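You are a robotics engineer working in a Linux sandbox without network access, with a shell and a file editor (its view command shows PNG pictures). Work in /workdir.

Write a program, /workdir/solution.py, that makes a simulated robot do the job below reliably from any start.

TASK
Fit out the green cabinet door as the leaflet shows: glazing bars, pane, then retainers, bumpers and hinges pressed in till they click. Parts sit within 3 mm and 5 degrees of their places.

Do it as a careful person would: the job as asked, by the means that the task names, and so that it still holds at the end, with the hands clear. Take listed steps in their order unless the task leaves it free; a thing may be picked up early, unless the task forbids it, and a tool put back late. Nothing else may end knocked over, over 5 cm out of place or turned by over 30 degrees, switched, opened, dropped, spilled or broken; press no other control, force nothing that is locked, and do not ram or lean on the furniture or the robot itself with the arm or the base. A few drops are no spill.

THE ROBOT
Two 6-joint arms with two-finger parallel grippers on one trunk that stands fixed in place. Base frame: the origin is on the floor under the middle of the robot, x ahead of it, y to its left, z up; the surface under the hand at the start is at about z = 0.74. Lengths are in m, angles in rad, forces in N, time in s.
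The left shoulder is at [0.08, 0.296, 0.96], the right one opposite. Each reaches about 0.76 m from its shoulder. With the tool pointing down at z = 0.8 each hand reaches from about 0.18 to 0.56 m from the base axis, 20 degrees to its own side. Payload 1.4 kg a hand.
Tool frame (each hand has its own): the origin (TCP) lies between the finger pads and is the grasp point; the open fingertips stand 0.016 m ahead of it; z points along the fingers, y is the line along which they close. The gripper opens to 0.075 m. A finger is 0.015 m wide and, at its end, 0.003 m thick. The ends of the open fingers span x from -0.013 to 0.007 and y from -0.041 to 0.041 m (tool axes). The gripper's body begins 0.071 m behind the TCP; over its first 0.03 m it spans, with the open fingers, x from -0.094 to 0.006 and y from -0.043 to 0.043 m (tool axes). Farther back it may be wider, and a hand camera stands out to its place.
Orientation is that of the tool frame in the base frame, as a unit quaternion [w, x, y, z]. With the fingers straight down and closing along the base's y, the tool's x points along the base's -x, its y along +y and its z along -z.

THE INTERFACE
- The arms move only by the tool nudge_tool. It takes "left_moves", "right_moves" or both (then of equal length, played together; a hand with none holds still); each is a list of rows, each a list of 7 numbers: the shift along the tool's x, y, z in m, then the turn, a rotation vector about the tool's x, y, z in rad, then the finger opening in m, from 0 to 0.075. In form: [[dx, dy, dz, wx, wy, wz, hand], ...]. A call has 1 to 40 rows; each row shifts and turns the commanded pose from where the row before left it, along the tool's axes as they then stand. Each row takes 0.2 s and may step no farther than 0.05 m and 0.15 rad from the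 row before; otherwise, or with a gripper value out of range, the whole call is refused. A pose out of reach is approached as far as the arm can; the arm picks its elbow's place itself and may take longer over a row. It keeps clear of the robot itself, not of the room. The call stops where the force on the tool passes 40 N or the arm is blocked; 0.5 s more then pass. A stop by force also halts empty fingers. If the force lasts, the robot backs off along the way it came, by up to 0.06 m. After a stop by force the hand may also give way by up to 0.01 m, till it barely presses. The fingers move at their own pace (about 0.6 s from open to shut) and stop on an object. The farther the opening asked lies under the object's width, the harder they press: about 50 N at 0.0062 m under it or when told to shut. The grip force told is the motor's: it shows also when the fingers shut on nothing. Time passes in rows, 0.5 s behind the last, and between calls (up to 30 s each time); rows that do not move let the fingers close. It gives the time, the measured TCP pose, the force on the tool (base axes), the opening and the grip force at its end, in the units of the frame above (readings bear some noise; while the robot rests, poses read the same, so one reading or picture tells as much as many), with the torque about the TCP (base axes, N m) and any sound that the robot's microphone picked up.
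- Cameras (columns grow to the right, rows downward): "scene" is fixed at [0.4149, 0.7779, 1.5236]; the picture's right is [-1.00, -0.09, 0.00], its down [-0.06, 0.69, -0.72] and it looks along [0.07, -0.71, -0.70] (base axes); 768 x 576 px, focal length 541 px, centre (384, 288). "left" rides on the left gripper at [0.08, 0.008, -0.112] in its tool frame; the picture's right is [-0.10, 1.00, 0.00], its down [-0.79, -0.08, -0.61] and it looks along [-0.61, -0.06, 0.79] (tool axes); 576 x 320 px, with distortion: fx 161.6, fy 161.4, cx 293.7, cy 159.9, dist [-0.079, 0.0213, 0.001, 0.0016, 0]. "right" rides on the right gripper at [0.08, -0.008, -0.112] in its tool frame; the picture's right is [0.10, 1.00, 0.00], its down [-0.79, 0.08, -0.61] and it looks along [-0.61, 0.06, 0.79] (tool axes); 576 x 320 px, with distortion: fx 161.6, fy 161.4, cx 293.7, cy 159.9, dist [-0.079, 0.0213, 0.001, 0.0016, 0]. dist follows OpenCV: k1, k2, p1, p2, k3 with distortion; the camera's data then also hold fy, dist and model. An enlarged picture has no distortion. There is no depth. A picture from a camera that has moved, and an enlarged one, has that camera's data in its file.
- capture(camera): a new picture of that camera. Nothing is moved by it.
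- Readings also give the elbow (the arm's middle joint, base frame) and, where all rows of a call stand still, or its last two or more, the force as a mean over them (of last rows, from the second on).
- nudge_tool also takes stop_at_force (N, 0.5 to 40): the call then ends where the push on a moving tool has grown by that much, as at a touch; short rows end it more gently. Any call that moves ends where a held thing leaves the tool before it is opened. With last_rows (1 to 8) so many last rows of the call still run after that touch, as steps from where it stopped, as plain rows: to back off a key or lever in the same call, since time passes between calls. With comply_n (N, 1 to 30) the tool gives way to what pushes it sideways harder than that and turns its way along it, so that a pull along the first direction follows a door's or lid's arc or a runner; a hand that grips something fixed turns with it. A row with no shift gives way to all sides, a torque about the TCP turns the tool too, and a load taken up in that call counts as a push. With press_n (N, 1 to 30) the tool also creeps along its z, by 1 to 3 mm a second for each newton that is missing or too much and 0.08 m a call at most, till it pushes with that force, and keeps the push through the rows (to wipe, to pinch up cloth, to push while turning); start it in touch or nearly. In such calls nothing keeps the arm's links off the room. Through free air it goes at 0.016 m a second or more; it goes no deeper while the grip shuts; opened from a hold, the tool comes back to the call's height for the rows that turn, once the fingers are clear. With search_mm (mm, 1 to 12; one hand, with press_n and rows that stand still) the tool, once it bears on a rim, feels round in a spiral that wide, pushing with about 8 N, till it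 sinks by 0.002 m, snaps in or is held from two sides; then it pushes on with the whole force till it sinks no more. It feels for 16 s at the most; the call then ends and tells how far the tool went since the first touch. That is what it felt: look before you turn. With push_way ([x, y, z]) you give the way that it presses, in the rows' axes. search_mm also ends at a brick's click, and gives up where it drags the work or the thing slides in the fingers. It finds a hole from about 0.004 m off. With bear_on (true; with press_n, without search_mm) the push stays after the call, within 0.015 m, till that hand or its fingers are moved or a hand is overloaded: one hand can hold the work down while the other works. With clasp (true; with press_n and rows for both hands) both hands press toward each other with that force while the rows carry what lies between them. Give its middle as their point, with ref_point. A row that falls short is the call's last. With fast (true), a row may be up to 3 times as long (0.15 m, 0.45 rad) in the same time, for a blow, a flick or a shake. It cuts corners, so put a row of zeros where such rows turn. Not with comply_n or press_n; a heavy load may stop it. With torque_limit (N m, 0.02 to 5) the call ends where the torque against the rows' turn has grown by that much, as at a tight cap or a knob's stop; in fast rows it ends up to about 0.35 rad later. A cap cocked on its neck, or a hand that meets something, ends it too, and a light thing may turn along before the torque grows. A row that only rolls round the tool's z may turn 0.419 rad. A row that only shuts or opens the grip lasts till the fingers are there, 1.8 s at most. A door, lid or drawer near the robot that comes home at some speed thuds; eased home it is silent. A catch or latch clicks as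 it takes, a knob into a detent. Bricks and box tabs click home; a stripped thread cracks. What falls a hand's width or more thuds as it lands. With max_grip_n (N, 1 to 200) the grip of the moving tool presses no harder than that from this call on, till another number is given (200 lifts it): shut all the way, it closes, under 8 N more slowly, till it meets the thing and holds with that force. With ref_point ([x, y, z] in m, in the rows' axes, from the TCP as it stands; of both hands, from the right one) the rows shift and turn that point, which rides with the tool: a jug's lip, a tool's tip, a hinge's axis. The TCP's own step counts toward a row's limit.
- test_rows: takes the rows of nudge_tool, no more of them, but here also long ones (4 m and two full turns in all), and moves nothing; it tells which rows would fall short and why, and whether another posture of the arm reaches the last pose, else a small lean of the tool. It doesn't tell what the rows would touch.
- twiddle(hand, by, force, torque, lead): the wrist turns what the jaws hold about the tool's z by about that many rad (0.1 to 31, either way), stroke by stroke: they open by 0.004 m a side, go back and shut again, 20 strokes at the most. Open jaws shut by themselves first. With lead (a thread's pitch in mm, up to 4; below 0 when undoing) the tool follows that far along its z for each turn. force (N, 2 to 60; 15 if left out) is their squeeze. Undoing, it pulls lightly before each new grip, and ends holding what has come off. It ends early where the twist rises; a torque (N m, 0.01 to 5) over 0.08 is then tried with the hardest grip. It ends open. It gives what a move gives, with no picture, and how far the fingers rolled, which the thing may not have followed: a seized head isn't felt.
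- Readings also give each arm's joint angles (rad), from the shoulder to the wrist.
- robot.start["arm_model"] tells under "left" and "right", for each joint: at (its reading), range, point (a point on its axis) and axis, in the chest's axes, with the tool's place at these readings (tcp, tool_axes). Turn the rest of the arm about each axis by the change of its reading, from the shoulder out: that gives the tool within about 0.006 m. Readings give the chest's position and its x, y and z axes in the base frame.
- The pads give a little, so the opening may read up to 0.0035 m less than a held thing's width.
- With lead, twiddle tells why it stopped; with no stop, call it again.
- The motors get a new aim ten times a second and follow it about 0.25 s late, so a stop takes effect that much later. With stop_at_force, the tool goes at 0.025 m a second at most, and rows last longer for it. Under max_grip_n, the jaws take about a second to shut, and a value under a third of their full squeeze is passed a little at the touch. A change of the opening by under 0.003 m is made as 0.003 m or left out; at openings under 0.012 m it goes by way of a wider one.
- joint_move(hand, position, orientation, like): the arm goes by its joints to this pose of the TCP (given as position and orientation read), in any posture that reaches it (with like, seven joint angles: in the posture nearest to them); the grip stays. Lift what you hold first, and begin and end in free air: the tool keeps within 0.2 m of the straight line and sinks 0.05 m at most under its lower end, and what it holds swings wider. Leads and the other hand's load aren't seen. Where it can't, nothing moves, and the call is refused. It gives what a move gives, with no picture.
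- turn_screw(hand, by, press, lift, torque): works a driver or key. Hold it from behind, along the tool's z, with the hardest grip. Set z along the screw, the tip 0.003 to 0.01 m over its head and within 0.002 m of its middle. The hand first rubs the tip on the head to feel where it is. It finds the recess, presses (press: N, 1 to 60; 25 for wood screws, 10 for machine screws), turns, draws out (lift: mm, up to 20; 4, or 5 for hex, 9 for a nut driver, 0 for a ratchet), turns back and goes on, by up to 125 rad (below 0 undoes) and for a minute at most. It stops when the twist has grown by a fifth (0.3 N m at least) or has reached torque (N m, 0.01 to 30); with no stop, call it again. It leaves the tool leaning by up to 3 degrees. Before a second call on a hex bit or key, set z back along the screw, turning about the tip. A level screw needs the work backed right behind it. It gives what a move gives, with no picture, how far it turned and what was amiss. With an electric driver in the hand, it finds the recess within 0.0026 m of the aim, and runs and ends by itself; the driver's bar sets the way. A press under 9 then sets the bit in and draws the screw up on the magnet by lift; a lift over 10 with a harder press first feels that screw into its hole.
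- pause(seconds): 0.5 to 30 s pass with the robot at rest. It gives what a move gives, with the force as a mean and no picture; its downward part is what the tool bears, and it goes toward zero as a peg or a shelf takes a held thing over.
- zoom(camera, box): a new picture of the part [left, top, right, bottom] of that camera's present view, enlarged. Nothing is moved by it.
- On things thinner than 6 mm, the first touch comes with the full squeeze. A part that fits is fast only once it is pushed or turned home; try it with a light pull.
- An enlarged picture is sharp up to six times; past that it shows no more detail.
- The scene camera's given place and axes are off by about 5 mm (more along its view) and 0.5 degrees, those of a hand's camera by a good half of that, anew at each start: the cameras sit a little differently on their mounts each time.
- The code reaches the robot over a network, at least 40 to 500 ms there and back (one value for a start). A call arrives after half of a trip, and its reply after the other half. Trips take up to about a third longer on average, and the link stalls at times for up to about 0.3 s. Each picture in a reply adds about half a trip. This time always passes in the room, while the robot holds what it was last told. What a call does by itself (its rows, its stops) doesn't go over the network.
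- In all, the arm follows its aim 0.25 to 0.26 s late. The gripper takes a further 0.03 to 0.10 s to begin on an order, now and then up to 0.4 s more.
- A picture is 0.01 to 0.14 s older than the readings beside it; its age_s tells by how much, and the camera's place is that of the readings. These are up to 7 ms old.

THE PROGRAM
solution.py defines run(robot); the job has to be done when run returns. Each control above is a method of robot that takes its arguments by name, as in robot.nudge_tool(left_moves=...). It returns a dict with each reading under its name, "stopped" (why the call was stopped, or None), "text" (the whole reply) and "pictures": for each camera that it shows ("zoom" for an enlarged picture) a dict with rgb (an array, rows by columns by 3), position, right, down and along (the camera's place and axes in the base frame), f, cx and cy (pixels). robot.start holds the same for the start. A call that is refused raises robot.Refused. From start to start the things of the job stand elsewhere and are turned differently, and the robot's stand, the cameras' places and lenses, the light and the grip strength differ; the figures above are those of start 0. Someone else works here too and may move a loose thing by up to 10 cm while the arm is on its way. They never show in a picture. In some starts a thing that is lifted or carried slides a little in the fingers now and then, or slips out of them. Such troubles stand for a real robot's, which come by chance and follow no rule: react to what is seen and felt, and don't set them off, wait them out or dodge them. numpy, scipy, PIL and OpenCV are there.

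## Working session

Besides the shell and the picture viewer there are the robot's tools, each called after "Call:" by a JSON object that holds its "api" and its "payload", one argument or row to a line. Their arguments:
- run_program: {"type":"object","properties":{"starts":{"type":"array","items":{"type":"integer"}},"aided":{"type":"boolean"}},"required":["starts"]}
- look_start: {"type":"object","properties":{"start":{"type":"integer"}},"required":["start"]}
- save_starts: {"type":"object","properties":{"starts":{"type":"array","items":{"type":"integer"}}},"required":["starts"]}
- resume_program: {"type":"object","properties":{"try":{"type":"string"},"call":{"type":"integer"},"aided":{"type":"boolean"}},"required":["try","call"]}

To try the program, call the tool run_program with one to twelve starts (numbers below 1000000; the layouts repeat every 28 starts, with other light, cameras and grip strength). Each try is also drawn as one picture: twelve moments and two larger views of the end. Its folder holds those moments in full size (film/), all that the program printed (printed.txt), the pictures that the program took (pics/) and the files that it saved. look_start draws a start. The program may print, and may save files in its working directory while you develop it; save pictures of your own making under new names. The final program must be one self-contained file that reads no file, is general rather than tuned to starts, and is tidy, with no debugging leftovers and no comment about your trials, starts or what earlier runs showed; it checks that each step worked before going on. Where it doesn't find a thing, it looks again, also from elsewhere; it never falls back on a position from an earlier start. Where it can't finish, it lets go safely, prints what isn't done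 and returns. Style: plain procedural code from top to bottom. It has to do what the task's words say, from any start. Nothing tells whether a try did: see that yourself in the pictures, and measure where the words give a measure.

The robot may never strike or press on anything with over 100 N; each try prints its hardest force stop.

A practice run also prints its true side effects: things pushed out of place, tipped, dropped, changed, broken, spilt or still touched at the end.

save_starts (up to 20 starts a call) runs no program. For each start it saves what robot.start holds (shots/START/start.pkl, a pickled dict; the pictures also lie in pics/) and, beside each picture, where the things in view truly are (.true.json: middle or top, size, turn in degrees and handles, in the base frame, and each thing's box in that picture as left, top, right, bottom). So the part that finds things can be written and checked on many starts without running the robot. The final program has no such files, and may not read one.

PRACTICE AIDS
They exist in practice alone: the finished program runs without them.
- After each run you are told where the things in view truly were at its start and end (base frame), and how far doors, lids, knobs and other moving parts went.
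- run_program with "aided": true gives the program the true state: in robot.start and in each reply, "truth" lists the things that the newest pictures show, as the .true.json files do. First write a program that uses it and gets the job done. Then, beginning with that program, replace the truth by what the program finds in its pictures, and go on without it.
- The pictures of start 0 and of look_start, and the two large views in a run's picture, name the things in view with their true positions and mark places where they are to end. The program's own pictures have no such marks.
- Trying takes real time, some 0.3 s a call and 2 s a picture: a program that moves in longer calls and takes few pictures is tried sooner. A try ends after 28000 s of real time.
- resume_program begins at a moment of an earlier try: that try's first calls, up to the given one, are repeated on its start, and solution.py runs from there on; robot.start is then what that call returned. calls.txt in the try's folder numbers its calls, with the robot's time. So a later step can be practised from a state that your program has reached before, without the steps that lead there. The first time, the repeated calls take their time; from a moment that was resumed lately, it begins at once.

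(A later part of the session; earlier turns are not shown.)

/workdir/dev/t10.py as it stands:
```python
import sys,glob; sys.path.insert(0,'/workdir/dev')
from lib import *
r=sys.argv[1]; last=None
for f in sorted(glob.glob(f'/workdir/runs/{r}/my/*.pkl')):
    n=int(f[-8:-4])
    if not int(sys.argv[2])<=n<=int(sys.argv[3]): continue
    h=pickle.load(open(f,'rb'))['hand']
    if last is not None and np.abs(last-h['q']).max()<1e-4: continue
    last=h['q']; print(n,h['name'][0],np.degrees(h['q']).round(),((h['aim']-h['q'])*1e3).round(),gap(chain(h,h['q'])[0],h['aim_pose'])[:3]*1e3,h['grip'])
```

```bash
cd /workdir; sed -n '/PICK left long/,$p' runs/021_start6/log.txt | grep -v '  door' | cut -c1-170 | head -50
```

```text
53/80s PICK left long bar [-43.9 237.5 -0.5] yaw 0 tilt 39
57/89s  hover [-0.4 -2.9 3.4 -10.9 -2.9 -3.7]
58/89s  part 0.59 168 [-33.9 227.4 -3.2] [9.9 -10.2 -2.6 -0.1 -2.1 4.9]
60/91s  part 0.7 478 [-37.7 228. 0.7] [-3.8 0.6 3.9 0.3 -1.6 0.6]
65/98s  grasp miss [1.6 0.8 1.2]
66/100s  width 0.0129 56.2 [-44.6 -1.3 61.6]
69/103s  held 0.44 89 [-0.1 -0.7 -0.2 -0.5 -1. -6.5] slid 0.48 98 [-0.7 -0.8 -4.8 0.2 34.5 -7.1]
69/103s  up [-40.3 228. 105.1] 0 truth -136 227 105 y0 t0
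71/109s CHECKPOINT carried0 71
72/111s  hover [0.3 7. -15. 4.5 -2. -5.4]
74/111s  held 0.73 126 [-0.6 -0.5 0. 0.5 -0.8 -4.8] slid 0.74 125 [-0.7 -0.5 0. -0.1 -0.4 -4.8]
74/111s  at [2.1 -2.1 33.8 -6. -48.9 5.8] truth -3 94 40 y-90 t3 est [-2. -1.8 44.8] 3
79/119s  work [0. 0.] [3.4 2.7 13.1] 3 92 28 y-89 t1
81/122s  work [0. 0.] [-1.1 4.4 11.3] 4 97 27 y-89 t1
83/124s  work [0. 0.] [-1.1 4.4 11.1] 4 97 27 y-90 t2
85/126s  work [0. -0.7] [-2.4 -2. 10. ] -2 98 27 y-89 t2
87/128s  work [0. 0.7] [-0.4 8. 9.8] 7 96 27 y-90 t3
89/131s  work [0. -0.7] [-3.2 -4.6 7.6] -4 99 25 y-90 t5
91/133s  work [0. -0.] [-3. -3.6 7.4] -3 99 25 y-90 t5
93/135s  work [0. 0.7] [-1.1 10.7 7.4] 10 97 26 y-90 t5
93/135s AGAIN
94/137s  hover [-2.4 -15.7 14.7 1.8 -3. -4.9]
96/137s  held 0.27 41 [-0. 0.3 -0.1 -0.5 0.5 5.5] slid 0.59 88 [-15. -0.4 -7.8 -0. 147. -2.9]
96/137s  at [5.9 0.3 29.8 -3.4 -50.5 0.7] truth 0 90 41 y-90 t6 est [0.3 -5.6 40.8] 3
100/144s  work [0. 0.] [4.7 0.7 11.1] 1 91 28 y-90 t6
102/146s  work [0. 0.] [-0.7 -0.7 6.7] -1 97 24 y-90 t6
104/148s  work [0. 0.] [-1.6 0.3 6.8] 0 98 25 y-90 t5
106/150s  work [0. -0.7] [-2.7 -3.1 6.9] -3 99 25 y-90 t5
108/153s  work [0. 0.7] [-2.2 6.5 6.9] 6 98 25 y-90 t5
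110/155s  work [0. -0.7] [-2.3 2.5 6.7] 3 98 25 y-90 t5
112/157s  work [0. -1.] [-2. 2.1 6.6] 2 98 25 y-90 t5
114/159s  work [0. -1.2] [-1.2 -0.5 6.4] 0 98 25 y-90 t5
116/162s  work [0. -1.5] [-1.2 -0.8 6.1] 0 97 25 y-90 t5
118/164s  work [0. -1.7] [-1.5 -2.6 5.9] -2 98 25 y-90 t5
120/166s  work [0. 0.7] [-2.6 7.2 6.2] 7 99 25 y-90 t6
122/169s  work [0. -0.7] [-2.2 0.8 5.9] 1 98 25 y-90 t5
124/171s  work [0. -1.] [-2.1 0.6 5.8] 1 98 25 y-90 t5
126/173s  work [0. -1.2] [-0.8 -6. 5.7] -6 97 25 y-91 t6
126/173s AGAIN
129/175s  held 0.41 63 [0.3 -0. 0.3 0. -1.1 -3.7] slid 0.67 116 [-1. -0.8 -3.2 -0.2 109.2 -10.6]
129/175s SLID
129/175s  at [3.1 -1.8 32.8 -0.8 58.3 -4.5] truth -2 92 47 y-90 t7 est [-1.8 -3.5 43.8] 3
134/183s  work [0. 0.] [4.4 1.8 15.8] 2 91 23 y-90 t7
136/185s  work [0. 0.] [2.1 1.9 16.2] 2 94 27 y-90 t1
138/187s  work [-0. -0.7] [1.2 0.6 16.2] 0 95 27 y-90 t1
140/190s  work [-0. -1.] [0.3 -1.6 16.2] -2 96 27 y-90 t1
142/192s  work [-0. 0.7] [-4. 10.8 16.6] 11 100 27 y-89 t3
142/192s AGAIN
145/194s  held 0.36 61 [0. 0.5 -0.3 0.7 4.1 4.4] slid 0.49 77 [-1. -0.5 -5.8 -0. 47.8 -3.9]
145/194s  at [4.6 -0.5 31.1 -6.7 -53.7 2.2] truth -1 91 35 y-90 t1 est [-0.5 -4.2 42.1] 3
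```

```bash
cd /workdir; tail -42 runs/021_start2/log.txt | grep -v '  door' | cut -c1-150; grep -B6 -A8 'passed its limit' runs/021_start1/log.txt | cut -c1-130;  grep -B12 -A2 'TROUBLE' runs/021_start4/log.txt | cut -c1-150
```

```text
591/937s  part 1.0 61 [-104.6 154.8 11. ] [0.4 -0. -0.5 -0.1 -0.2 -0. ]
594/940s  part 0.91 64 [-104.8 155.6 11.4] [-0.5 0.7 0.4 0.1 -0.2 0. ]
596/945s  grasp miss [1.8 -0.3 -0.5]
597/947s  width 0.014 60.0 [12.6 0.3 26.7]
599/950s  press 16 4 [0.1 1. -0.2] 0.014 -105 155 23 y-140 t0
600/952s  press 23 4 [0.1 1. -0.3] 0.014 -105 155 23 y-140 t0
601/955s  press 30 5 [-0.1 0.8 -0.4] 0.0143 -105 155 23 y-140 t0
602/958s  press 36 6 [-0. 0.8 -0.3] 0.0138 -105 155 23 y-140 t0
606/964s PICK left bumper [-105. 155. 11.5] yaw -28 tilt 29
611/969s  part 1.0 70 [-104.8 155. 11. ] [0.2 0.1 -0.5 0.1 -0.2 0. ]
614/972s  part 0.86 59 [-104.7 155.6 11.2] [-0.2 0.6 0.2 0.2 -0.2 0. ]
618/980s  grasp miss [-0.3 1.5 -0.4]
619/981s  width 0.0138 60.1 [10.8 -1.6 27.9]
621/984s  press 16 4 [-0.3 0.8 -0.4] 0.014 -105 156 23 y-140 t0
622/986s  press 23 4 [0.1 0.8 -0.3] 0.014 -105 156 23 y-140 t0
623/989s  press 30 5 [0. 0.7 -0.5] 0.014 -105 156 23 y-140 t0
624/992s  press 36 6 [0.3 0.7 -0.3] 0.014 -105 156 23 y-140 t0
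628/999s PICK left bumper [-105. 155. 11.5] yaw -28 tilt 29
633/1003s  part 1.0 64 [-104.6 154.9 10.9] [0.4 0.1 -0.6 0. -0.2 0. ]
636/1006s  part 0.73 47 [-103.1 154.7 10.7] [1.4 0.6 -0.2 0. -0.1 0. ]
641/1015s  grasp miss [-0.8 0.8 -0.1]
642/1016s  width 0.014 60.2 [10.5 -0.8 28.3]
644/1019s  press 16 4 [1.4 0.2 -0.4] 0.0143 -105 155 23 y-141 t0
645/1021s  press 23 4 [1.1 -0.5 -0.4] 0.0138 -106 154 23 y-141 t0
646/1024s  press 30 5 [1.1 -0.6 -0.5] 0.0138 -106 154 23 y-141 t0
647/1027s  press 36 6 [1.1 -0.8 -0.4] 0.0138 -106 154 23 y-141 t0
651/1033s CRASH Traceback (most recent call last):
 File "solution.py", line 1328, in run
 fit_part(hands, name, KINDS[part], target, fitted)
 ~~~~~~~~^^^^^^^^^^^^^^^^^^^^^^^^^^^^^^^^^^^^^^^^^^
 File "solution.py", line 1310, in fit_part
 raise Trouble('the %s could not be fitted' % kind['name'])
<run_path>.Trouble: the bumper could not be fitted

431/686s  !! stopped in row 11 (left hand): the arm was blocked; the commanded pose is now the measured one ['heard: snap']
431/686s  press 30 9 [-1.4 -1. -5.6] 0.0123 86 1 25 y-132 t0
436/691s  door 0.83 575 [-2.8 3.3 -1. 2.3 1.9 4.3]
436/691s INSPECT retainer 0.82 121 [0.7 0. 0. 0.4 0.4 0. ] 87 0 25 y-132 t0
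437/694s DONE retainer 87 0 25 y-132 t0
437/694s CHECKPOINT done6 437
438/696s  !! stopped (left hand): the force on the tool passed its limit at 40 N (the readings are from after the stop); the comma
439/700s  travel lead [-38.9 -127.9 135. -134.8 -82.8 -11.5]
440/700s  part 1.0 38 [-113. 460.1 5.9] [1.1 1.6 -0.1 -0.1 0.1 -0. ]
440/700s  part 1.0 39 [-60.3 463.8 5.9] [1.8 1.3 -0.1 0. -0. -0. ]
440/700s PICK left retainer [-113. 460.1 5.9] yaw 18 tilt 29
441/705s  travel lead [-13. -25. 77.6 -167.9 -114.5 50.2]
442/708s  hover [18. 26.3 27.5 -156.9 -98. 75.9]
443/708s  part 1.0 120 [-116. 457.8 7.5] [-3.6 -1.3 1.6 2.1 0.6 -0. ]
444/710s  hover [13. 20.6 -22.3 -117. -59.8 52.9]
471/628s  part 1.0 38 [-55.1 473.4 5.8] [1.3 0.9 -0.2 -0. -0. 0. ]
471/628s PICK left retainer [-55.1 473.4 5.8] yaw 17 tilt 29
474/633s  part 1.0 139 [-57.1 472.4 5.1] [-2.2 -0.4 -0.6 3.2 0.3 -0. ]
476/635s  part 1.0 146 [-56.8 472.5 4.8] [0.3 -0. -0.3 2.9 0.7 0. ]
478/638s  grasp miss [2.7 -0.1 2.5]
479/639s  hover [1.8 -7.5 -1.7 -10.5 3.9 2.2]
480/639s  part 0.98 129 [-55.8 473.1 5.9] [1.1 0.3 1. 1.1 1. 0. ]
485/646s  grasp miss [2.8 -0.1 2.8]
486/647s  hover [0.6 -0.8 -3. 11.7 0.3 1.8]
487/647s  part 1.0 148 [-56.6 473.2 6.8] [-0.7 0.3 0.9 3.8 0.4 -0. ]
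488/650s  grasp miss [5.3 0.2 4.5]
489/651s  width 0.0 41.6 [18.5 -0.3 29.7]
489/651s TROUBLE the retainer is not in the fingers
498/662s  part 1.0 46 [-59.3 476.3 5.8] [1.7 2.2 -0.2 -0. 0. -0. ]
498/662s PICK left retainer [-59.3 476.3 5.8] yaw 17 tilt 29
```

```bash
cd /workdir; for s in 1 4; do echo == $s; grep -B11 'AGAIN' runs/021_start$s/log.txt | grep -v '  door' | cut -c1-170; done; grep -B2 -A3 SLID runs/021_start3/log.txt | cut -c1-170; grep -h INSPECT runs/021_*/log.txt | awk '{k=$3; if(k=="long"||k=="short"){s=$5}else{s=$4}; a[k]=a[k]" "s} END{for(k in a)print k,a[k]}'
```

```text
== 1
175/277s  work [0. 0.] [-0.7 0.1 14. ] -1 -40 17 y-90 t4
177/280s  work [0. 0.] [-0.7 0.2 13.8] -1 -40 18 y-90 t4
179/283s  work [0. -0.7] [-0.5 -0.9 8.8] -1 -41 14 y-90 t2
181/285s  work [0. -0.] [-1. 0.1 3.7] -1 -40 12 y-90 t1
183/288s  work [0. -0.] [-1. -0.1 2.4] -1 -40 12 y-90 t1
185/291s  seated [-0.4 0. 2. ] [-0.4 -0. 2.4] [-0.4 -0. 2.1] 0 -41 12 y-90 t1
185/291s AGAIN
--
206/319s  work [0. 0.] [-0.2 0.6 14.9] -1 -40 18 y-90 t4
208/322s  work [0. -0.7] [-0.1 -0.1 12.3] -1 -41 16 y-90 t3
210/325s  work [0. -0.] [-0.4 -0.5 7.6] -1 -41 13 y-90 t2
212/327s  work [0. -0.] [-0.5 -0.5 5.1] -1 -41 12 y-90 t1
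214/330s  work [0. -0.] [-0.6 0.3 2.9] -1 -40 11 y-90 t0
216/333s  seated [-0.2 0.1 1.6] [-0.3 0.2 2.9] [-0.3 0.1 2. ] -1 -40 12 y-90 t1
216/333s AGAIN
== 4
181/234s  work [-0. -1.2] [0.3 -0.4 11.5] 0 -41 17 y-90 t4
183/236s  work [-0. -1.5] [0.3 -0.6 11.4] 0 -41 17 y-90 t4
185/238s  work [-0. -1.7] [0.3 -0.5 11.4] 0 -41 17 y-90 t4
187/241s  work [-0. -2.] [0.3 -0.7 11.4] 0 -41 17 y-90 t4
189/243s  work [-0. 0.7] [0.3 -0.4 11.7] 0 -41 17 y-90 t4
191/245s  work [-0. 1.] [0.1 0.7 11.5] 0 -40 17 y-90 t4
192/247s AGAIN
--
322/404s  at [-3.6 7.9 16.8 -5.5 3.8 0.6] truth -7 -2 52 y90 t1 est [-8. -3.5 50.8] 0
324/410s  landed [5.3 -5.7 -0.5] [5.4 -5.7 3.7] [5.2 -5.5 4.9] [5.3 -5.4 9.1]
325/412s  drawn [-1.4 0.4 -2. ] [-0.6 0.5 3.8] [-1.5 1.9 4.2] [-0.7 2. 10. ]
326/414s  drawn [-1.4 1.2 -1.8] [-1.1 1.3 3.7] [-1.5 1.9 4.1] [-1.2 2. 9.6]
327/415s  drawn [-2.4 3.3 -2. ] [-2.4 3.3 2.4] [-2.4 3.3 2.7] [-2.5 3.4 7.1]
328/417s  level [-2.4 2.6 2.9] [-2.4 2.6 1.4] [-2.4 2.6 0.7] [-2.4 2.6 -0.8]
329/419s  level [-2.1 2.6 1.9] [-1.1 2.6 0.8] [-2.1 4.3 0.3] [-1.1 4.3 -0.8]
330/421s  level [-1.8 3.1 1.3] [-1.3 3.1 -0.2] [-1.8 3.9 -0.3] [-1.3 3.9 -1.8]
331/422s  level [-0.8 2.9 0.3] [-0.3 2.9 -1.2] [-0.8 3.6 0.4] [-0.3 3.6 -1.1]
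333/424s  seen [-0.1 0.6 3.7] [-0.6 0.6 1.4] [-0.1 -0.2 3. ] [-0.6 -0.1 0.7] 0 0 36 y90 t1
333/424s AGAIN
574/986s  door 0.75 313 [-0.4 4.9 0.7 7.7 2.8 5.5]
574/986s  held 0.55 77 [-3.3 0. -1.2 -2.3 9.3 1.9] slid 0.88 112 [1.7 0. -4.2 -0.4 -18.6 3. ]
574/986s SLID
574/986s  at [-4.7 4.2 15.7 -2.4 -4.1 1.9] truth 102 -106 64 y-90 t2 est [102.2 -105.7 65.4] 0
578/994s  door 0.96 207 [0.5 -2.8 0.4 -0.9 -2.5 -5.5]
578/994s  work [0. 0.] [3.5 -2.4 13.3] 110 -112 62 y-90 t2
hinge  0.93 0.99 0.84 0.86 0.97 0.98 0.94 0.91
bumper  0.8 0.99 0.72 1.0 0.98 1.0 1.0 1.0 0.83 1.0
retainer  0.83 0.82 0.93 0.88 0.81 0.81 0.87 0.94 0.91 0.82 0.83 0.95 0.87 0.58 0.86 0.95 0.87 0.84 0.95 0.79
short  0.91 0.88 1.0 0.99 0.92 0.94 0.99 0.99 0.95 0.99
long  0.98 1.0 0.98 1.0 0.99
pane  0.99 1.0 0.99 0.99 0.99
```

```bash
cd /workdir; sed -n 429,446p runs/021_start1/calls.txt | tr '\n' ';'; echo; grep '^438/' runs/021_start1/log.txt; python3 dev/t10.py 021_start1 420 470; grep -A24 'PICK left bumper' runs/021_start2/log.txt | sed -n '/carried9/,/INSPECT/p' | cut -c1-140 | head; sed -n '/carried9/,/INSPECT/p' runs/021_start2/log.txt | grep -v door | cut -c1-140; ls runs/021_start1/film
```

```text
429 679.6 s nudge_tool;430 683.2 s nudge_tool;431 686.1 s nudge_tool;432 687.1 s nudge_tool;433 688.6 s nudge_tool;434 690.6 s nudge_tool;435 690.9 s zoom;436 691.4 s zoom;437 694.1 s nudge_tool;438 695.7 s joint_move;439 700.5 s nudge_tool;440 700.9 s zoom;441 705.3 s nudge_tool;442 708.0 s nudge_tool;443 708.2 s zoom;444 710.3 s nudge_tool;445 710.6 s zoom;446 712.6 s nudge_tool;
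438/696s  !! stopped (left hand): the force on the tool passed its limit at 40 N (the readings are from after the stop); the commanded pose is now the measured one ['stopped (left hand): the force on the tool passed its limit at 40 N (the readings are from after the stop); the commanded pose is now the measured one']
420 l [-11. -19. 153.  -5.  89.   1.] [ -4. -12. -14.  19.  -6.  -2.] [1.3 0.7 5.7] 0.0
424 l [33. 64. 55. 10. 90.  1.] [  5.  15.  13. -15.   1.  -9.] [ -3.9  -0.4 -13. ] 0.0
427 l [33. 66. 56.  7. 90.  1.] [ 0. 14.  1. -6. -2. -4.] [-1.4  0.4 -8.5] 0.0
435 l [33. 69. 45. 19. 89.  1.] [  2. -82. 102. -93.   5.   1.] [ 3.2 -2.6 26. ] 0.021
440 l [ 2. 20. 78. 76. 95.  1.] [ -39. -128.  135. -135.  -83.  -11.] [-1.2  0.2  7. ] 0.021
443 l [-19.  16. 127.   9.  95.  -3.] [   1.   19.   14. -137.  -77.   57.] [27.7 -7.2  0.9] 0.021
445 l [-18.  20. 133.  -0.  93.  -2.] [  8.  19.   6. -98. -39.  31.] [19.6 -5.2  0. ] 0.021
452 l [-18.  20. 131.  -0.  91.  -0.] [  7. -12.   9. -76. -13.  13.] [16.7 -0.6  8.5] 0.021
459 l [-17.  19. 132.  -3.  90.   1.] [  6. -15.  -6. -33. -13.   5.] [12.9 -0.8  9.8] 0.021
466 l [-18.   6. 123.  18.  90.   1.] [ -4. -24.   8. -28. -10.  -2.] [4.9 1.6 8.5] 0.0
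470 l [26. 44. 85. 20. 91.  1.] [  3.  12.  12. -15.  -1.  -4.] [-3.1 -0.4 -8.5] 0.0
477/769s CHECKPOINT carried9 477
480/771s  door 0.67 495 [0.7 -0.6 1. 1.3 -2.5 0.9]
480/771s  held 0.99 81 [-1. -0.3 -0. -14.7 0.4 -0. ] slid 0.99 87 [-1.6 -0.3 0.3 -12.6 3.2 -0. ]
480/771s  at [-1. -0.3 22.2 -21.5 3.9 0.9] truth -109 157 47 y-141 t2 est [-105.8 155.4 44.9] 1
482/776s  door 0.74 337 [0.4 0.3 -0.1 -0.8 0.7 -0.9]
482/776s  work [0. 0.] [-1.2 0.3 8.3] -109 158 33 y-140 t2
484/779s  door 0.73 322 [0.6 0.3 0.2 -0.7 -1.8 -1.4]
484/779s  work [0. 0.] [-0.7 0.7 8.3] -108 157 33 y-140 t1
486/781s  door 0.71 319 [0.2 1.1 -0.7 1.6 0. 0.9]
486/781s  work [0.5 -0.5] [0.3 0.9 7.8] -108 157 33 y-139 t1
477/769s CHECKPOINT carried9 477
480/771s  held 0.99 81 [-1. -0.3 -0. -14.7 0.4 -0. ] slid 0.99 87 [-1.6 -0.3 0.3 -12.6 3.2 -0. ]
480/771s  at [-1. -0.3 22.2 -21.5 3.9 0.9] truth -109 157 47 y-141 t2 est [-105.8 155.4 44.9] 1
482/776s  work [0. 0.] [-1.2 0.3 8.3] -109 158 33 y-140 t2
484/779s  work [0. 0.] [-0.7 0.7 8.3] -108 157 33 y-140 t1
486/781s  work [0.5 -0.5] [0.3 0.9 7.8] -108 157 33 y-139 t1
488/784s  work [0.7 -0.7] [6.9 -5.4 8.9] -105 149 34 y-141 t2
490/786s  work [-0.5 0.6] [4.5 -3.1 8.4] -106 152 33 y-142 t1
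492/789s  work [-0.6 0.8] [4.4 -2.6 8.4] -106 153 33 y-140 t1
494/792s  work [-0.8 1. ] [4.3 -1.8 8.2] -106 153 33 y-139 t1
496/794s  work [-1. 1.2] [4.1 -1.5 8.3] -105 154 33 y-140 t1
498/797s  work [-1.1 1.4] [1.9 0.8 7.4] -106 156 32 y-141 t0
500/800s  work [-0.7 -0.1] [2.4 0.9 6.8] -106 156 32 y-140 t0
502/802s  work [-1. -0.2] [2.4 1.1 6.7] -106 156 32 y-139 t0
504/805s  work [-1.2 -0.2] [2.4 1.2 6.6] -106 156 32 y-139 t1
506/808s  work [-1.5 -0.3] [2.4 0.7 6.7] -106 156 32 y-141 t1
508/810s  work [-1.7 -0.3] [2.4 0.9 6.6] -106 156 32 y-140 t1
510/813s  work [-2. -0.3] [2.4 1.3 6.4] -106 156 32 y-138 t1
512/816s  work [-0.7 0.2] [2.8 1.2 4.6] -106 156 30 y-140 t1
514/819s  press 16 4 [4.2 1.1 0.3] 0.013 -106 155 24 y-140 t1
515/822s  press 23 4 [4.9 1. -0.5] 0.013 -105 155 23 y-140 t1
516/825s  press 30 5 [4.7 1. -0.8] 0.013 -105 155 23 y-140 t1
517/828s  press 36 6 [4.2 1. -1.1] 0.013 -105 155 23 y-139 t1
519/830s  !! None ['heard: snap']
522/832s INSPECT bumper 1.0 68 [-0.1 -0.2 -0.2 0.1 -0.1 0. ] -105 155 23 y-139 t0
00_0s.png
01_41s.png
02_84s.png
03_146s.png
04_206s.png
05_291s.png
06_407s.png
07_561s.png
08_732s.png
09_903s.png
10_1058s.png
11_1211s.png
```

```bash
cd /workdir && wc -l src/* && cat src/a_math.py src/b_shapes.py
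```

```text
   90 src/a_math.py
   79 src/b_shapes.py
  268 src/c_arm.py
  215 src/d_see.py
  167 src/e_look.py
  168 src/f_pick.py
  174 src/g_fit.py
  108 src/h_run.py
 1269 total
import cv2
import numpy as np
from scipy.spatial import ConvexHull
from scipy.spatial.transform import Rotation

MM = 1e-3
UP = np.array([0.0, 0.0, 1.0])


# ---------------------------------------------------------------- poses

def unit(vector):
    return vector / (np.linalg.norm(vector) + 1e-12)


def rot(vector):
    return cv2.Rodrigues(np.array(vector, float))[0]


def rotvec(R):
    return Rotation.from_matrix(R).as_rotvec()


def pose(R, p):
    T = np.eye(4)
    T[:3, :3], T[:3, 3] = R, p
    return T


def flat(x, y, z, yaw=0.0):
    return pose(rot([0, 0, yaw]), [x, y, z])


def inv(T):
    return pose(T[:3, :3].T, -T[:3, :3].T @ T[:3, 3])


def apply(T, points):
    return np.asarray(points) @ T[:3, :3].T + T[:3, 3]


def raised(T, height):
    return flat(0, 0, height) @ T


def yaw_of(T):
    return np.arctan2(T[1, 0], T[0, 0])


def lean_of(T):
    return np.arccos(np.clip(T[2, 2], -1, 1))


def moved(T, step):
    """T after a shift and a turn along its own axes."""
    return T @ pose(rot(step[3:]), step[:3])


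def between(A, B):
    """The step, along A's axes, that takes A to B."""
    D = inv(A) @ B
    return np.r_[D[:3, 3], rotvec(D[:3, :3])]


def shifted(T, step):
    """T after a shift and a turn along the base's axes."""
    return pose(rot(step[3:]) @ T[:3, :3], T[:3, 3] + step[:3])


def gap(A, B):
    """The step, along the base's axes, that takes A to B."""
    return np.r_[B[:3, 3] - A[:3, 3], rotvec(B[:3, :3] @ A[:3, :3].T)]


def spread_about(point, spreads):
    """The covariance of a step whose turn is about a point other than the origin."""
    lever = np.eye(6)
    lever[:3, 3:] = np.cross(point, np.eye(3)).T
    return lever @ np.diag(np.square(spreads)) @ lever.T


def from_axes(axes, position):
    U, _, V = np.linalg.svd(np.array(axes, float).T)
    return pose(U @ V, position)


class Trouble(Exception):
    """A step did not work."""


# ---------------------------------------------------------------- shapes, in mm

WOOD, GREEN, DARK, HOLE, WHITE, GREY, METAL, BLUE, GLASS, HAND, VAGUE = range(11)
# How each surface looks beside the table top: the coolness of its hue, its log brightness and their spreads.
LOOKS = np.array([[0, -0.1, 0.15, 0.35], [1.25, -0.6, 0.3, 0.45], [1.1, -1.5, 0.6, 0.45], [0.1, -0.6, 0.3, 0.6],
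                  [0.75, 0.15, 0.2, 0.45], [1.0, -0.5, 0.2, 0.4], [0.85, 0.2, 0.2, 0.4], [2.4, -0.5, 0.5, 0.5],
                  [0.6, -0.1, 0.25, 0.4]])
SIDE_LOOK = {GREEN: DARK}


def box(x, y, z, look):
    low, high = np.sort(np.array([x, y, z], float) * MM).T
    corners = np.array([[a, b, c] for a in (low[0], high[0]) for b in (low[1], high[1]) for c in (low[2], high[2])])
    lines = [(corners[i], corners[i | k]) for i in range(8) for k in (1, 2, 4) if not i & k]
    planes = np.c_[np.r_[np.eye(3), -np.eye(3)], np.r_[-high, low]]
    return dict(planes=planes, lines=lines, corners=corners, look=look)


def cylinder(x, y, radius, z, look):
    solid = box((x - radius, x + radius), (y - radius, y + radius), z, look)
    return dict(solid, planes=solid['planes'][[2, 5]], lines=[], round=np.array([x, y, radius, *z]) * MM)


def hull(points, look):
    points = np.array(points, float) * MM
    return dict(planes=np.unique(ConvexHull(points).equations.round(7), axis=0), lines=[], corners=points, look=look)


def gripper_shape(opening):
    shape = [box((-100, 10), (-52, 52), (-200, -62), HAND)]
    for s in (1, -1):
        cuts = [[(x, s * (opening / MM / 2 + y), z) for x in xs for y in ys] for z, xs, ys in
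                ((17, (-4, 7.8), (-0.6, 3.5)), (-8, (-20, 8), (-0.6, 8.5)), (-66, (-92, 9), (-0.6, 35)))]
        shape += [hull(cuts[0] + cuts[1], HAND), hull(cuts[1] + cuts[2], HAND)]
    return shape


# The door's frame is the frame of all places: its origin lies on the table under the door's middle,
# x points to the hinge side and y along the door.
TOP, LEDGE, NOTCH = 22, 17, 5
SHORT_BARS = [-41, 41]
RETAINER_HOLES = [(0, -137), (87, 0), (0, 137), (-87, 0)]
BUMPER_HOLES = [(-105, -155), (-105, 155)]
CUPS = [(107.4, -110), (107.4, 110)]


def door_shape():
    shape = []
    for s in (1, -1):
        shape += [box((s * 80, s * 130), (-180, 180), (0.8, TOP), GREEN), box((-130, 130), (s * 130, s * 180), (0.8, TOP), GREEN),
                  box((s * 72, s * 80), (-130, 130), (0.8, NOTCH), GREEN), box((-80, 80), (s * 122, s * 130), (0.8, NOTCH), GREEN)]
        shape += [box((s * 72, s * 80), y, (0.8, LEDGE), GREEN) for y in ((-130, -48.6), (-33.4, 33.4), (48.6, 130))]
        shape += [box(x, (s * 122, s * 130), (0.8, LEDGE), GREEN) for x in ((-80, -7.6), (7.6, 80))]
        shape += [box((s * 90, s * 145), (t * 140, t * 195), (0, 14), VAGUE) for t in (1, -1)]
    face = (TOP, TOP + 0.01)
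    shape += [cylinder(x, y, 3.25, face, HOLE) for x, y in RETAINER_HOLES + BUMPER_HOLES]
    for x, y in CUPS:
        shape += [cylinder(x, y, 17.55, face, HOLE)] + [cylinder(x - 9.5, y + d, 4.05, face, HOLE) for d in (24.5, -24.5)]
    return shape


DOOR = door_shape()
BAR = (-6.85, 6.85)  # what shows of a bar's width between its bevels
LONG_BAR = [box((-128, 128), BAR, (0, 6), GREEN)] + [
    box(x, BAR, (1.5, 12), GREEN) for x in ((-129.5, -48.6), (-33.4, 33.4), (48.6, 129.5))]
SHORT_BAR = [box((-79.5, 79.5), BAR, (6, 12), GREEN)] + [
    box((s * 7.6, s * x), BAR, (z, 12), GREEN) for s in (1, -1) for x, z in ((78, 0), (79.5, 1.5))]
PANE = [box((-129, 129), (-79, 79), (0, 4), GLASS), box((-24, 24), (-30, 30), (4, 4.4), BLUE),
        box((-24, 24), (-1.5, 1.5), (4, 34), BLUE)]
RETAINER = [cylinder(0, 0, r, (z, 10), WHITE) for r, z in ((3, 0.9), (2.1, 0))] + [
    cylinder(0, 0, r, (10, z), WHITE) for r, z in ((12.5, 12.7), (7, 23.7), (6.2, 24.9))]
BUMPER = [cylinder(0, 0, r, (z, 10.5), GREY) for r, z in ((3, 2), (2.4, 0.6))] + [
    cylinder(0, 0, r, (10.5, z), GREY) for r, z in ((8, 21), (6, 22))]
HINGE = [cylinder(0, 0, 17.2, (0, 12), VAGUE), box((-18.9, 2.1), (-32.4, 32.4), (12, 13.5), METAL),
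         cylinder(0, 0, 18.2, (12, 13.5), METAL), box((-5, 8), (-6, 6), (13, 26), VAGUE),
         box((-2, 12), (-8, 8), (24, 79.5), VAGUE)] + [cylinder(-9.5, y, 3.8, (1.6, 12), WHITE) for y in (24.5, -24.5)]
BLOCK_TOP = [cylinder(0, 0, 22, (0, 9.9), WOOD)]
```

```bash
cd /workdir && cat src/c_arm.py
```

```text
# ---------------------------------------------------------------- the arms

JOINTS = [0, 1, 3, 4, 5, 6]
DEAD_BAND = np.array([4.5, 14.5, 9.5, 10.5, 9.5, 8.5]) * 1e-3 # rad that an aim leads its joint before friction gives
BACKLASH = np.array([3.3, 0, 0, 0, 1.3, 1.3]) * 1e-3      # rad, each way
STIFFNESS = np.array([80.0, 80, 80, 10, 10, 10])          # N m a rad
OPEN = 0.075
TABLE = 0.74
FINGERTIP = np.array([6, 0, 15.5]) * MM                 # the fingers' lowest corner when the tool leans
# What the readings get wrong: the base's pose, joint offsets, joint scales, sag and the tool's place.
ERROR_SPREAD = np.r_[0.05, 0.05, 0.008, 0.003, 0.003, 0.15, np.full(6, 0.05), np.full(6, 0.008),
                     0.01, 0.015, 0.01, 0.005, np.full(3, 0.002)]


def make_hand(robot, name):
    model = robot.start['arm_model'][name]
    chest = np.array(robot.start['chest position'])
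    axes = np.array(model['axis'])[JOINTS]
    home = from_axes(model['tool_axes'], model['tcp'] + chest)
    at = np.array(model['at'])[JOINTS]
    lens = robot.start['pictures'][name]
    hand = dict(robot=robot, name=name, side=1 if name == 'left' else -1, at=at, home=home, lens=lens,
                limits=np.array(model['range'])[JOINTS], points=np.array(model['point'])[JOINTS] + chest,
                axes=axes / np.linalg.norm(axes, axis=1)[:, None],
                mount=inv(home) @ from_axes([lens['right'], lens['down'], lens['along']], lens['position']),
                aim=at, aim_pose=home, q=at, slack=np.zeros(6), grip=OPEN, clicks=0, gain=np.ones(3),
                base=flat(0, 0, -TABLE), errors=np.zeros(len(ERROR_SPREAD)), sightings=[], fix=np.zeros(6),
                held=None, adrift=False)
    take_reading(hand, robot.start)
    return hand


def chain(hand, q):
    """The tool's pose in the base frame, and a point on each joint's axis with that axis."""
    T, points, axes = np.eye(4), [], []
    for point, axis, angle in zip(hand['points'], hand['axes'], q - hand['at']):
        points.append(apply(T, point))
        axes.append(T[:3, :3] @ axis)
        R = rot(axis * angle)
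        T = T @ pose(R, point - R @ point)
    return T @ hand['home'], np.array(points), np.array(axes)


def jacobian(hand, q, point=(0, 0, 0), frame=np.eye(4)):
    T, points, axes = chain(hand, q)
    return np.vstack([frame[:3, :3] @ np.cross(axes, apply(T, point) - points).T, frame[:3, :3] @ axes.T])


def true_angles(hand, q, errors):
    T, points, axes = chain(hand, q)
    lever = np.cross(apply(T, [-0.044, 0, -0.12]) - points, -UP)
    load = (lever * axes).sum(1)[1:5] / [0.3, 0.3, 0.12, 0.12]
    return q + errors[6:12] + errors[12:18] * (q - hand['at']) + np.r_[0, errors[18:22] * load, 0]


def modelled(hand, q, errors):
    """Where the tool is in the door's frame when its links stand at the read angles q."""
    base = moved(hand['base'], errors[:6])
    return base @ chain(hand, true_angles(hand, q, errors))[0] @ flat(*errors[22:])


def tool_at(hand, q):
    return shifted(modelled(hand, q, hand['errors']), hand['fix'])


def links(hand):
    return hand['q'] + hand['slack']


def tool(hand):
    return tool_at(hand, links(hand))


def camera(hand):
    return tool(hand) @ hand['mount']


def true_jacobian(hand, q, point=(0, 0, 0)):
    return jacobian(hand, true_angles(hand, q, hand['errors']), point, moved(hand['base'], hand['errors'][:6]))


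def calibrate(hand):
    """Fit the arm's errors to all poses in which its camera has seen the door."""
    weight = 1 / np.array([0.001, 0.001, 0.001, 0.004, 0.004, 0.004])

    def misses(errors):
        seen = [gap(modelled(hand, q, errors), T) * weight for q, T in hand['sightings']]
        return np.concatenate(seen + [errors / ERROR_SPREAD])

    for _ in range(2):
        errors = hand['errors']
        miss = misses(errors)
        J = np.array([misses(errors + step) - miss for step in np.eye(len(errors)) * 1e-5]).T / 1e-5
        hand['errors'] = errors - np.linalg.lstsq(J, miss, rcond=None)[0]


def solve(hand, goal, q=None):
    """The read angles that put the tool at the goal, or None if the arm cannot get there."""
    q = (hand['q'] if q is None else q).copy()
    low, high = hand['limits'][:, 0] + 0.04, hand['limits'][:, 1] - 0.01
    low[2] = 0.42
    for _ in range(40):
        miss = gap(tool_at(hand, q), goal)
        if np.abs(miss).max() < 2e-5:
            return q
        J = true_jacobian(hand, q)
        step = np.linalg.solve(J.T @ J + 1e-5 * np.eye(6), J.T @ miss)
        q = np.clip(q + step * min(1, 0.4 / np.abs(step).max()), low, high)
    return None


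def leaning(point, yaw, tilt):
    """The tool with its fingertips at a point, facing along yaw and leaning back from upright by tilt."""
    R = rot([0, 0, yaw]) @ rot([0, -tilt, 0]) @ np.diag([-1.0, 1, -1])
    return pose(R, point - R @ FINGERTIP)


def from_base(hand, x, y, z, yaw, tilt):
    """A tool pose given in the robot's base frame, with y and yaw (degrees) to the hand's own side."""
    base = moved(hand['base'], hand['errors'][:6])
    return base @ leaning(np.array([x, hand['side'] * y, z]), hand['side'] * np.radians(yaw), np.radians(tilt))


def outward(hand, point):
    """The yaw of the line from the arm's foot to a point."""
    foot = apply(moved(hand['base'], hand['errors'][:6]), hand['points'][0])
    return np.arctan2(point[1] - foot[1], point[0] - foot[0])


def take_reading(hand, reply):
    """Merge the read angles and the finer read position into one set of joint angles."""
    name = hand['name']
    q = np.array(reply[name + '_joint angles'])[JOINTS]
    read = pose(Rotation.from_quat(np.roll(reply[name + '_orientation'], -1)).as_matrix(), reply[name + '_position'])
    weight = np.array([6, 6, 6, 0.8, 0.8, 0.8])
    J = jacobian(hand, q) * weight[:, None]
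    q = q + np.linalg.solve(J.T @ J + np.eye(6), J.T @ (gap(chain(hand, q)[0], read) * weight))
    hand['slack'] = np.clip(hand['slack'] - (q - hand['q']), -BACKLASH, BACKLASH)
    hand['clicks'] += 'snap' in reply['text'] or 'click' in reply['text']
    hand.update(q=q, width=reply[name + '_grip_width'], force=np.array(reply[name + '_wrist_force']))
    note_reply(hand, reply)  #D


def play(hand, aims, **options):
    """Send the motors through these joint aims. False if the robot stopped or fell short on the way."""
    rows = []
    for aim in aims:
        start = hand['aim_pose']
        way = gap(start, chain(hand, aim)[0])
        count = int(max(np.linalg.norm(way[:3]) / 0.045, np.linalg.norm(way[3:]) / 0.14)) + 1
        for k in range(1, count + 1):
            following = shifted(start, way * k / count)
            rows.append([*between(hand['aim_pose'], following).tolist(), float(hand['grip'])])
            hand['aim_pose'] = following
        hand['aim'] = aim
    for first in range(0, len(rows), 40):
        reply = hand['robot'].nudge_tool(**{hand['name'] + '_moves': rows[first:first + 40]}, **options)
        take_reading(hand, reply)
        if reply['stopped'] or 'out of reach' in reply['text']:
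            hand.update(aim=hand['q'], aim_pose=chain(hand, hand['q'])[0], adrift=True)
            return False
    return True


def reach(hand, goal, q=None):
    q = solve(hand, goal, q)
    if q is None:
        raise Trouble('a pose is out of reach')
    return q


def follow(hand, path, load=0.0):
    """Run through joint angles, leading each joint by its friction and by the load it is to bear."""
    aims, lead, previous = [], hand['aim'] - hand['q'], links(hand)
    for q in path:
        moving = np.abs(q - previous) > 0.0003
        lead = np.where(moving, np.sign(q - previous) * (DEAD_BAND + BACKLASH), np.clip(lead, -0.6 * DEAD_BAND, 0.6 * DEAD_BAND))
        aims.append(q + lead - np.where(moving, 0, hand['slack']) + load)
        previous = q
    return play(hand, aims)


def load_for(hand, point, force, torque=(0, 0, 0)):
    """How far the aims must lead the soft joints for a point of the tool to push with this force."""
    return true_jacobian(hand, hand['q'], point).T @ np.r_[force, torque] / STIFFNESS


def eased(count):
    return (1 - np.cos(np.pi * np.arange(1, count + 1) / count)) / 2


def reset_aim(hand):
    """Stops and changes of grip can shift the motors' aim, so give it anew. The hand must be in free air."""
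    T = chain(hand, hand['q'])[0]
    hand.update(aim=hand['q'], aim_pose=T, adrift=False)
    take_reading(hand, hand['robot'].joint_move(hand=hand['name'], position=T[:3, 3].tolist(), like=np.insert(hand['q'], 2, 0).tolist(),
                                                orientation=np.roll(Rotation.from_matrix(T[:3, :3]).as_quat(), 1).tolist()))


def travel(hand, goal):
    """Go to a far pose by the joints."""
    if hand['adrift']:
        reset_aim(hand)
    hand['fix'] = np.zeros(6)
    start, end = links(hand), reach(hand, goal)
    count = int(max(np.abs(end - start).max() / 0.075, np.linalg.norm(gap(tool(hand), goal)[:3]) / 0.025)) + 2
    follow(hand, [start + (end - start) * k for k in eased(count)])
    log('  travel lead', (hand['aim'] - hand['q']) * 1e3) if (np.abs(hand['aim'] - hand['q']) > 2.5 * DEAD_BAND).any() else None  #D


def glide(hand, goal, step=0.012):
    """Go to a near pose in a straight line."""
    start, path = tool(hand), [links(hand)]
    way = gap(start, goal)
    for k in eased(int(max(np.linalg.norm(way[:3]) / step, np.linalg.norm(way[3:]) / 0.06)) + 2):
        path.append(reach(hand, shifted(start, way * k), path[-1]))
    follow(hand, path[1:])
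    return path[-1]


def hover(hand, goal):
    """Glide through free air, and take what the joints then lack as an error in the motors' aim."""
    lack = glide(hand, goal) - links(hand)
    drift = np.sign(lack) * np.clip(np.abs(lack) - 0.004, 0, 0.03)
    log('  hover', lack * 1e3) if np.abs(lack).max() > 0.01 else None  #D
    if drift.any():
        hand.update(aim=hand['aim'] - drift, aim_pose=chain(hand, hand['aim'] - drift)[0], adrift=True)


def rise(hand, height):
    """Go up, and toward the robot as far as the arm's reach demands."""
    start = tool(hand)
    back = flat(0, 0, 0, outward(hand, start[:3, 3]))[:3, 0]
    for distance in (0, 0.01, 0.025, 0.05, 0.08):
        goal = flat(*(height * UP - distance * back)) @ start
        if solve(hand, goal) is not None:
            return glide(hand, goal, height / 4)
    raise Trouble('the %s hand cannot rise' % hand['name'])


def fine_angles(hand, goal, point):
    """Angles that put a point of the tool where the goal has it, leaving the two coarsest joints as they stand."""
    q, coarse, fine = reach(hand, goal), [0, 2], [1, 3, 4, 5]
    J = true_jacobian(hand, q, point) * np.array([1, 1, 1, 0.03, 0.03, 0.1])[:, None]
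    change = np.zeros(6)
    change[coarse] = (links(hand) - q)[coarse]
    change[fine] = np.linalg.lstsq(J[:, fine], -J @ change, rcond=None)[0]
    return q + change


def come_down(hand, goal, point, above, below):
    """Line the tool up over the goal and lower it steadily. Friction allows no small steps, so all have a run-up."""
    if np.linalg.norm(gap(tool(hand), raised(goal, above))[:2]) > 0.003:
        glide(hand, raised(goal, above))
    for _ in range(3):
        q = fine_angles(hand, goal, point)
        off = np.abs(q - links(hand)) > np.array([np.inf] * 4 + [0.002, 0.003])
        if off.any():
            back = np.where(off, q - DEAD_BAND - 0.02, hand['q'])
            play(hand, [back, back, np.where(off, q + DEAD_BAND + BACKLASH, hand['q'])])
    high, low = (np.r_[fine_angles(hand, raised(goal, height), point)[:4], links(hand)[4:]] for height in (above + 0.004, -below))
    count = int((above + below) / 0.002) + 3
    follow(hand, [high] + [high + (low - high) * k / count for k in range(count + 1)])


def set_grip(hand, opening):
    hand.update(grip=opening, adrift=True)
    play(hand, [hand['q']])
```

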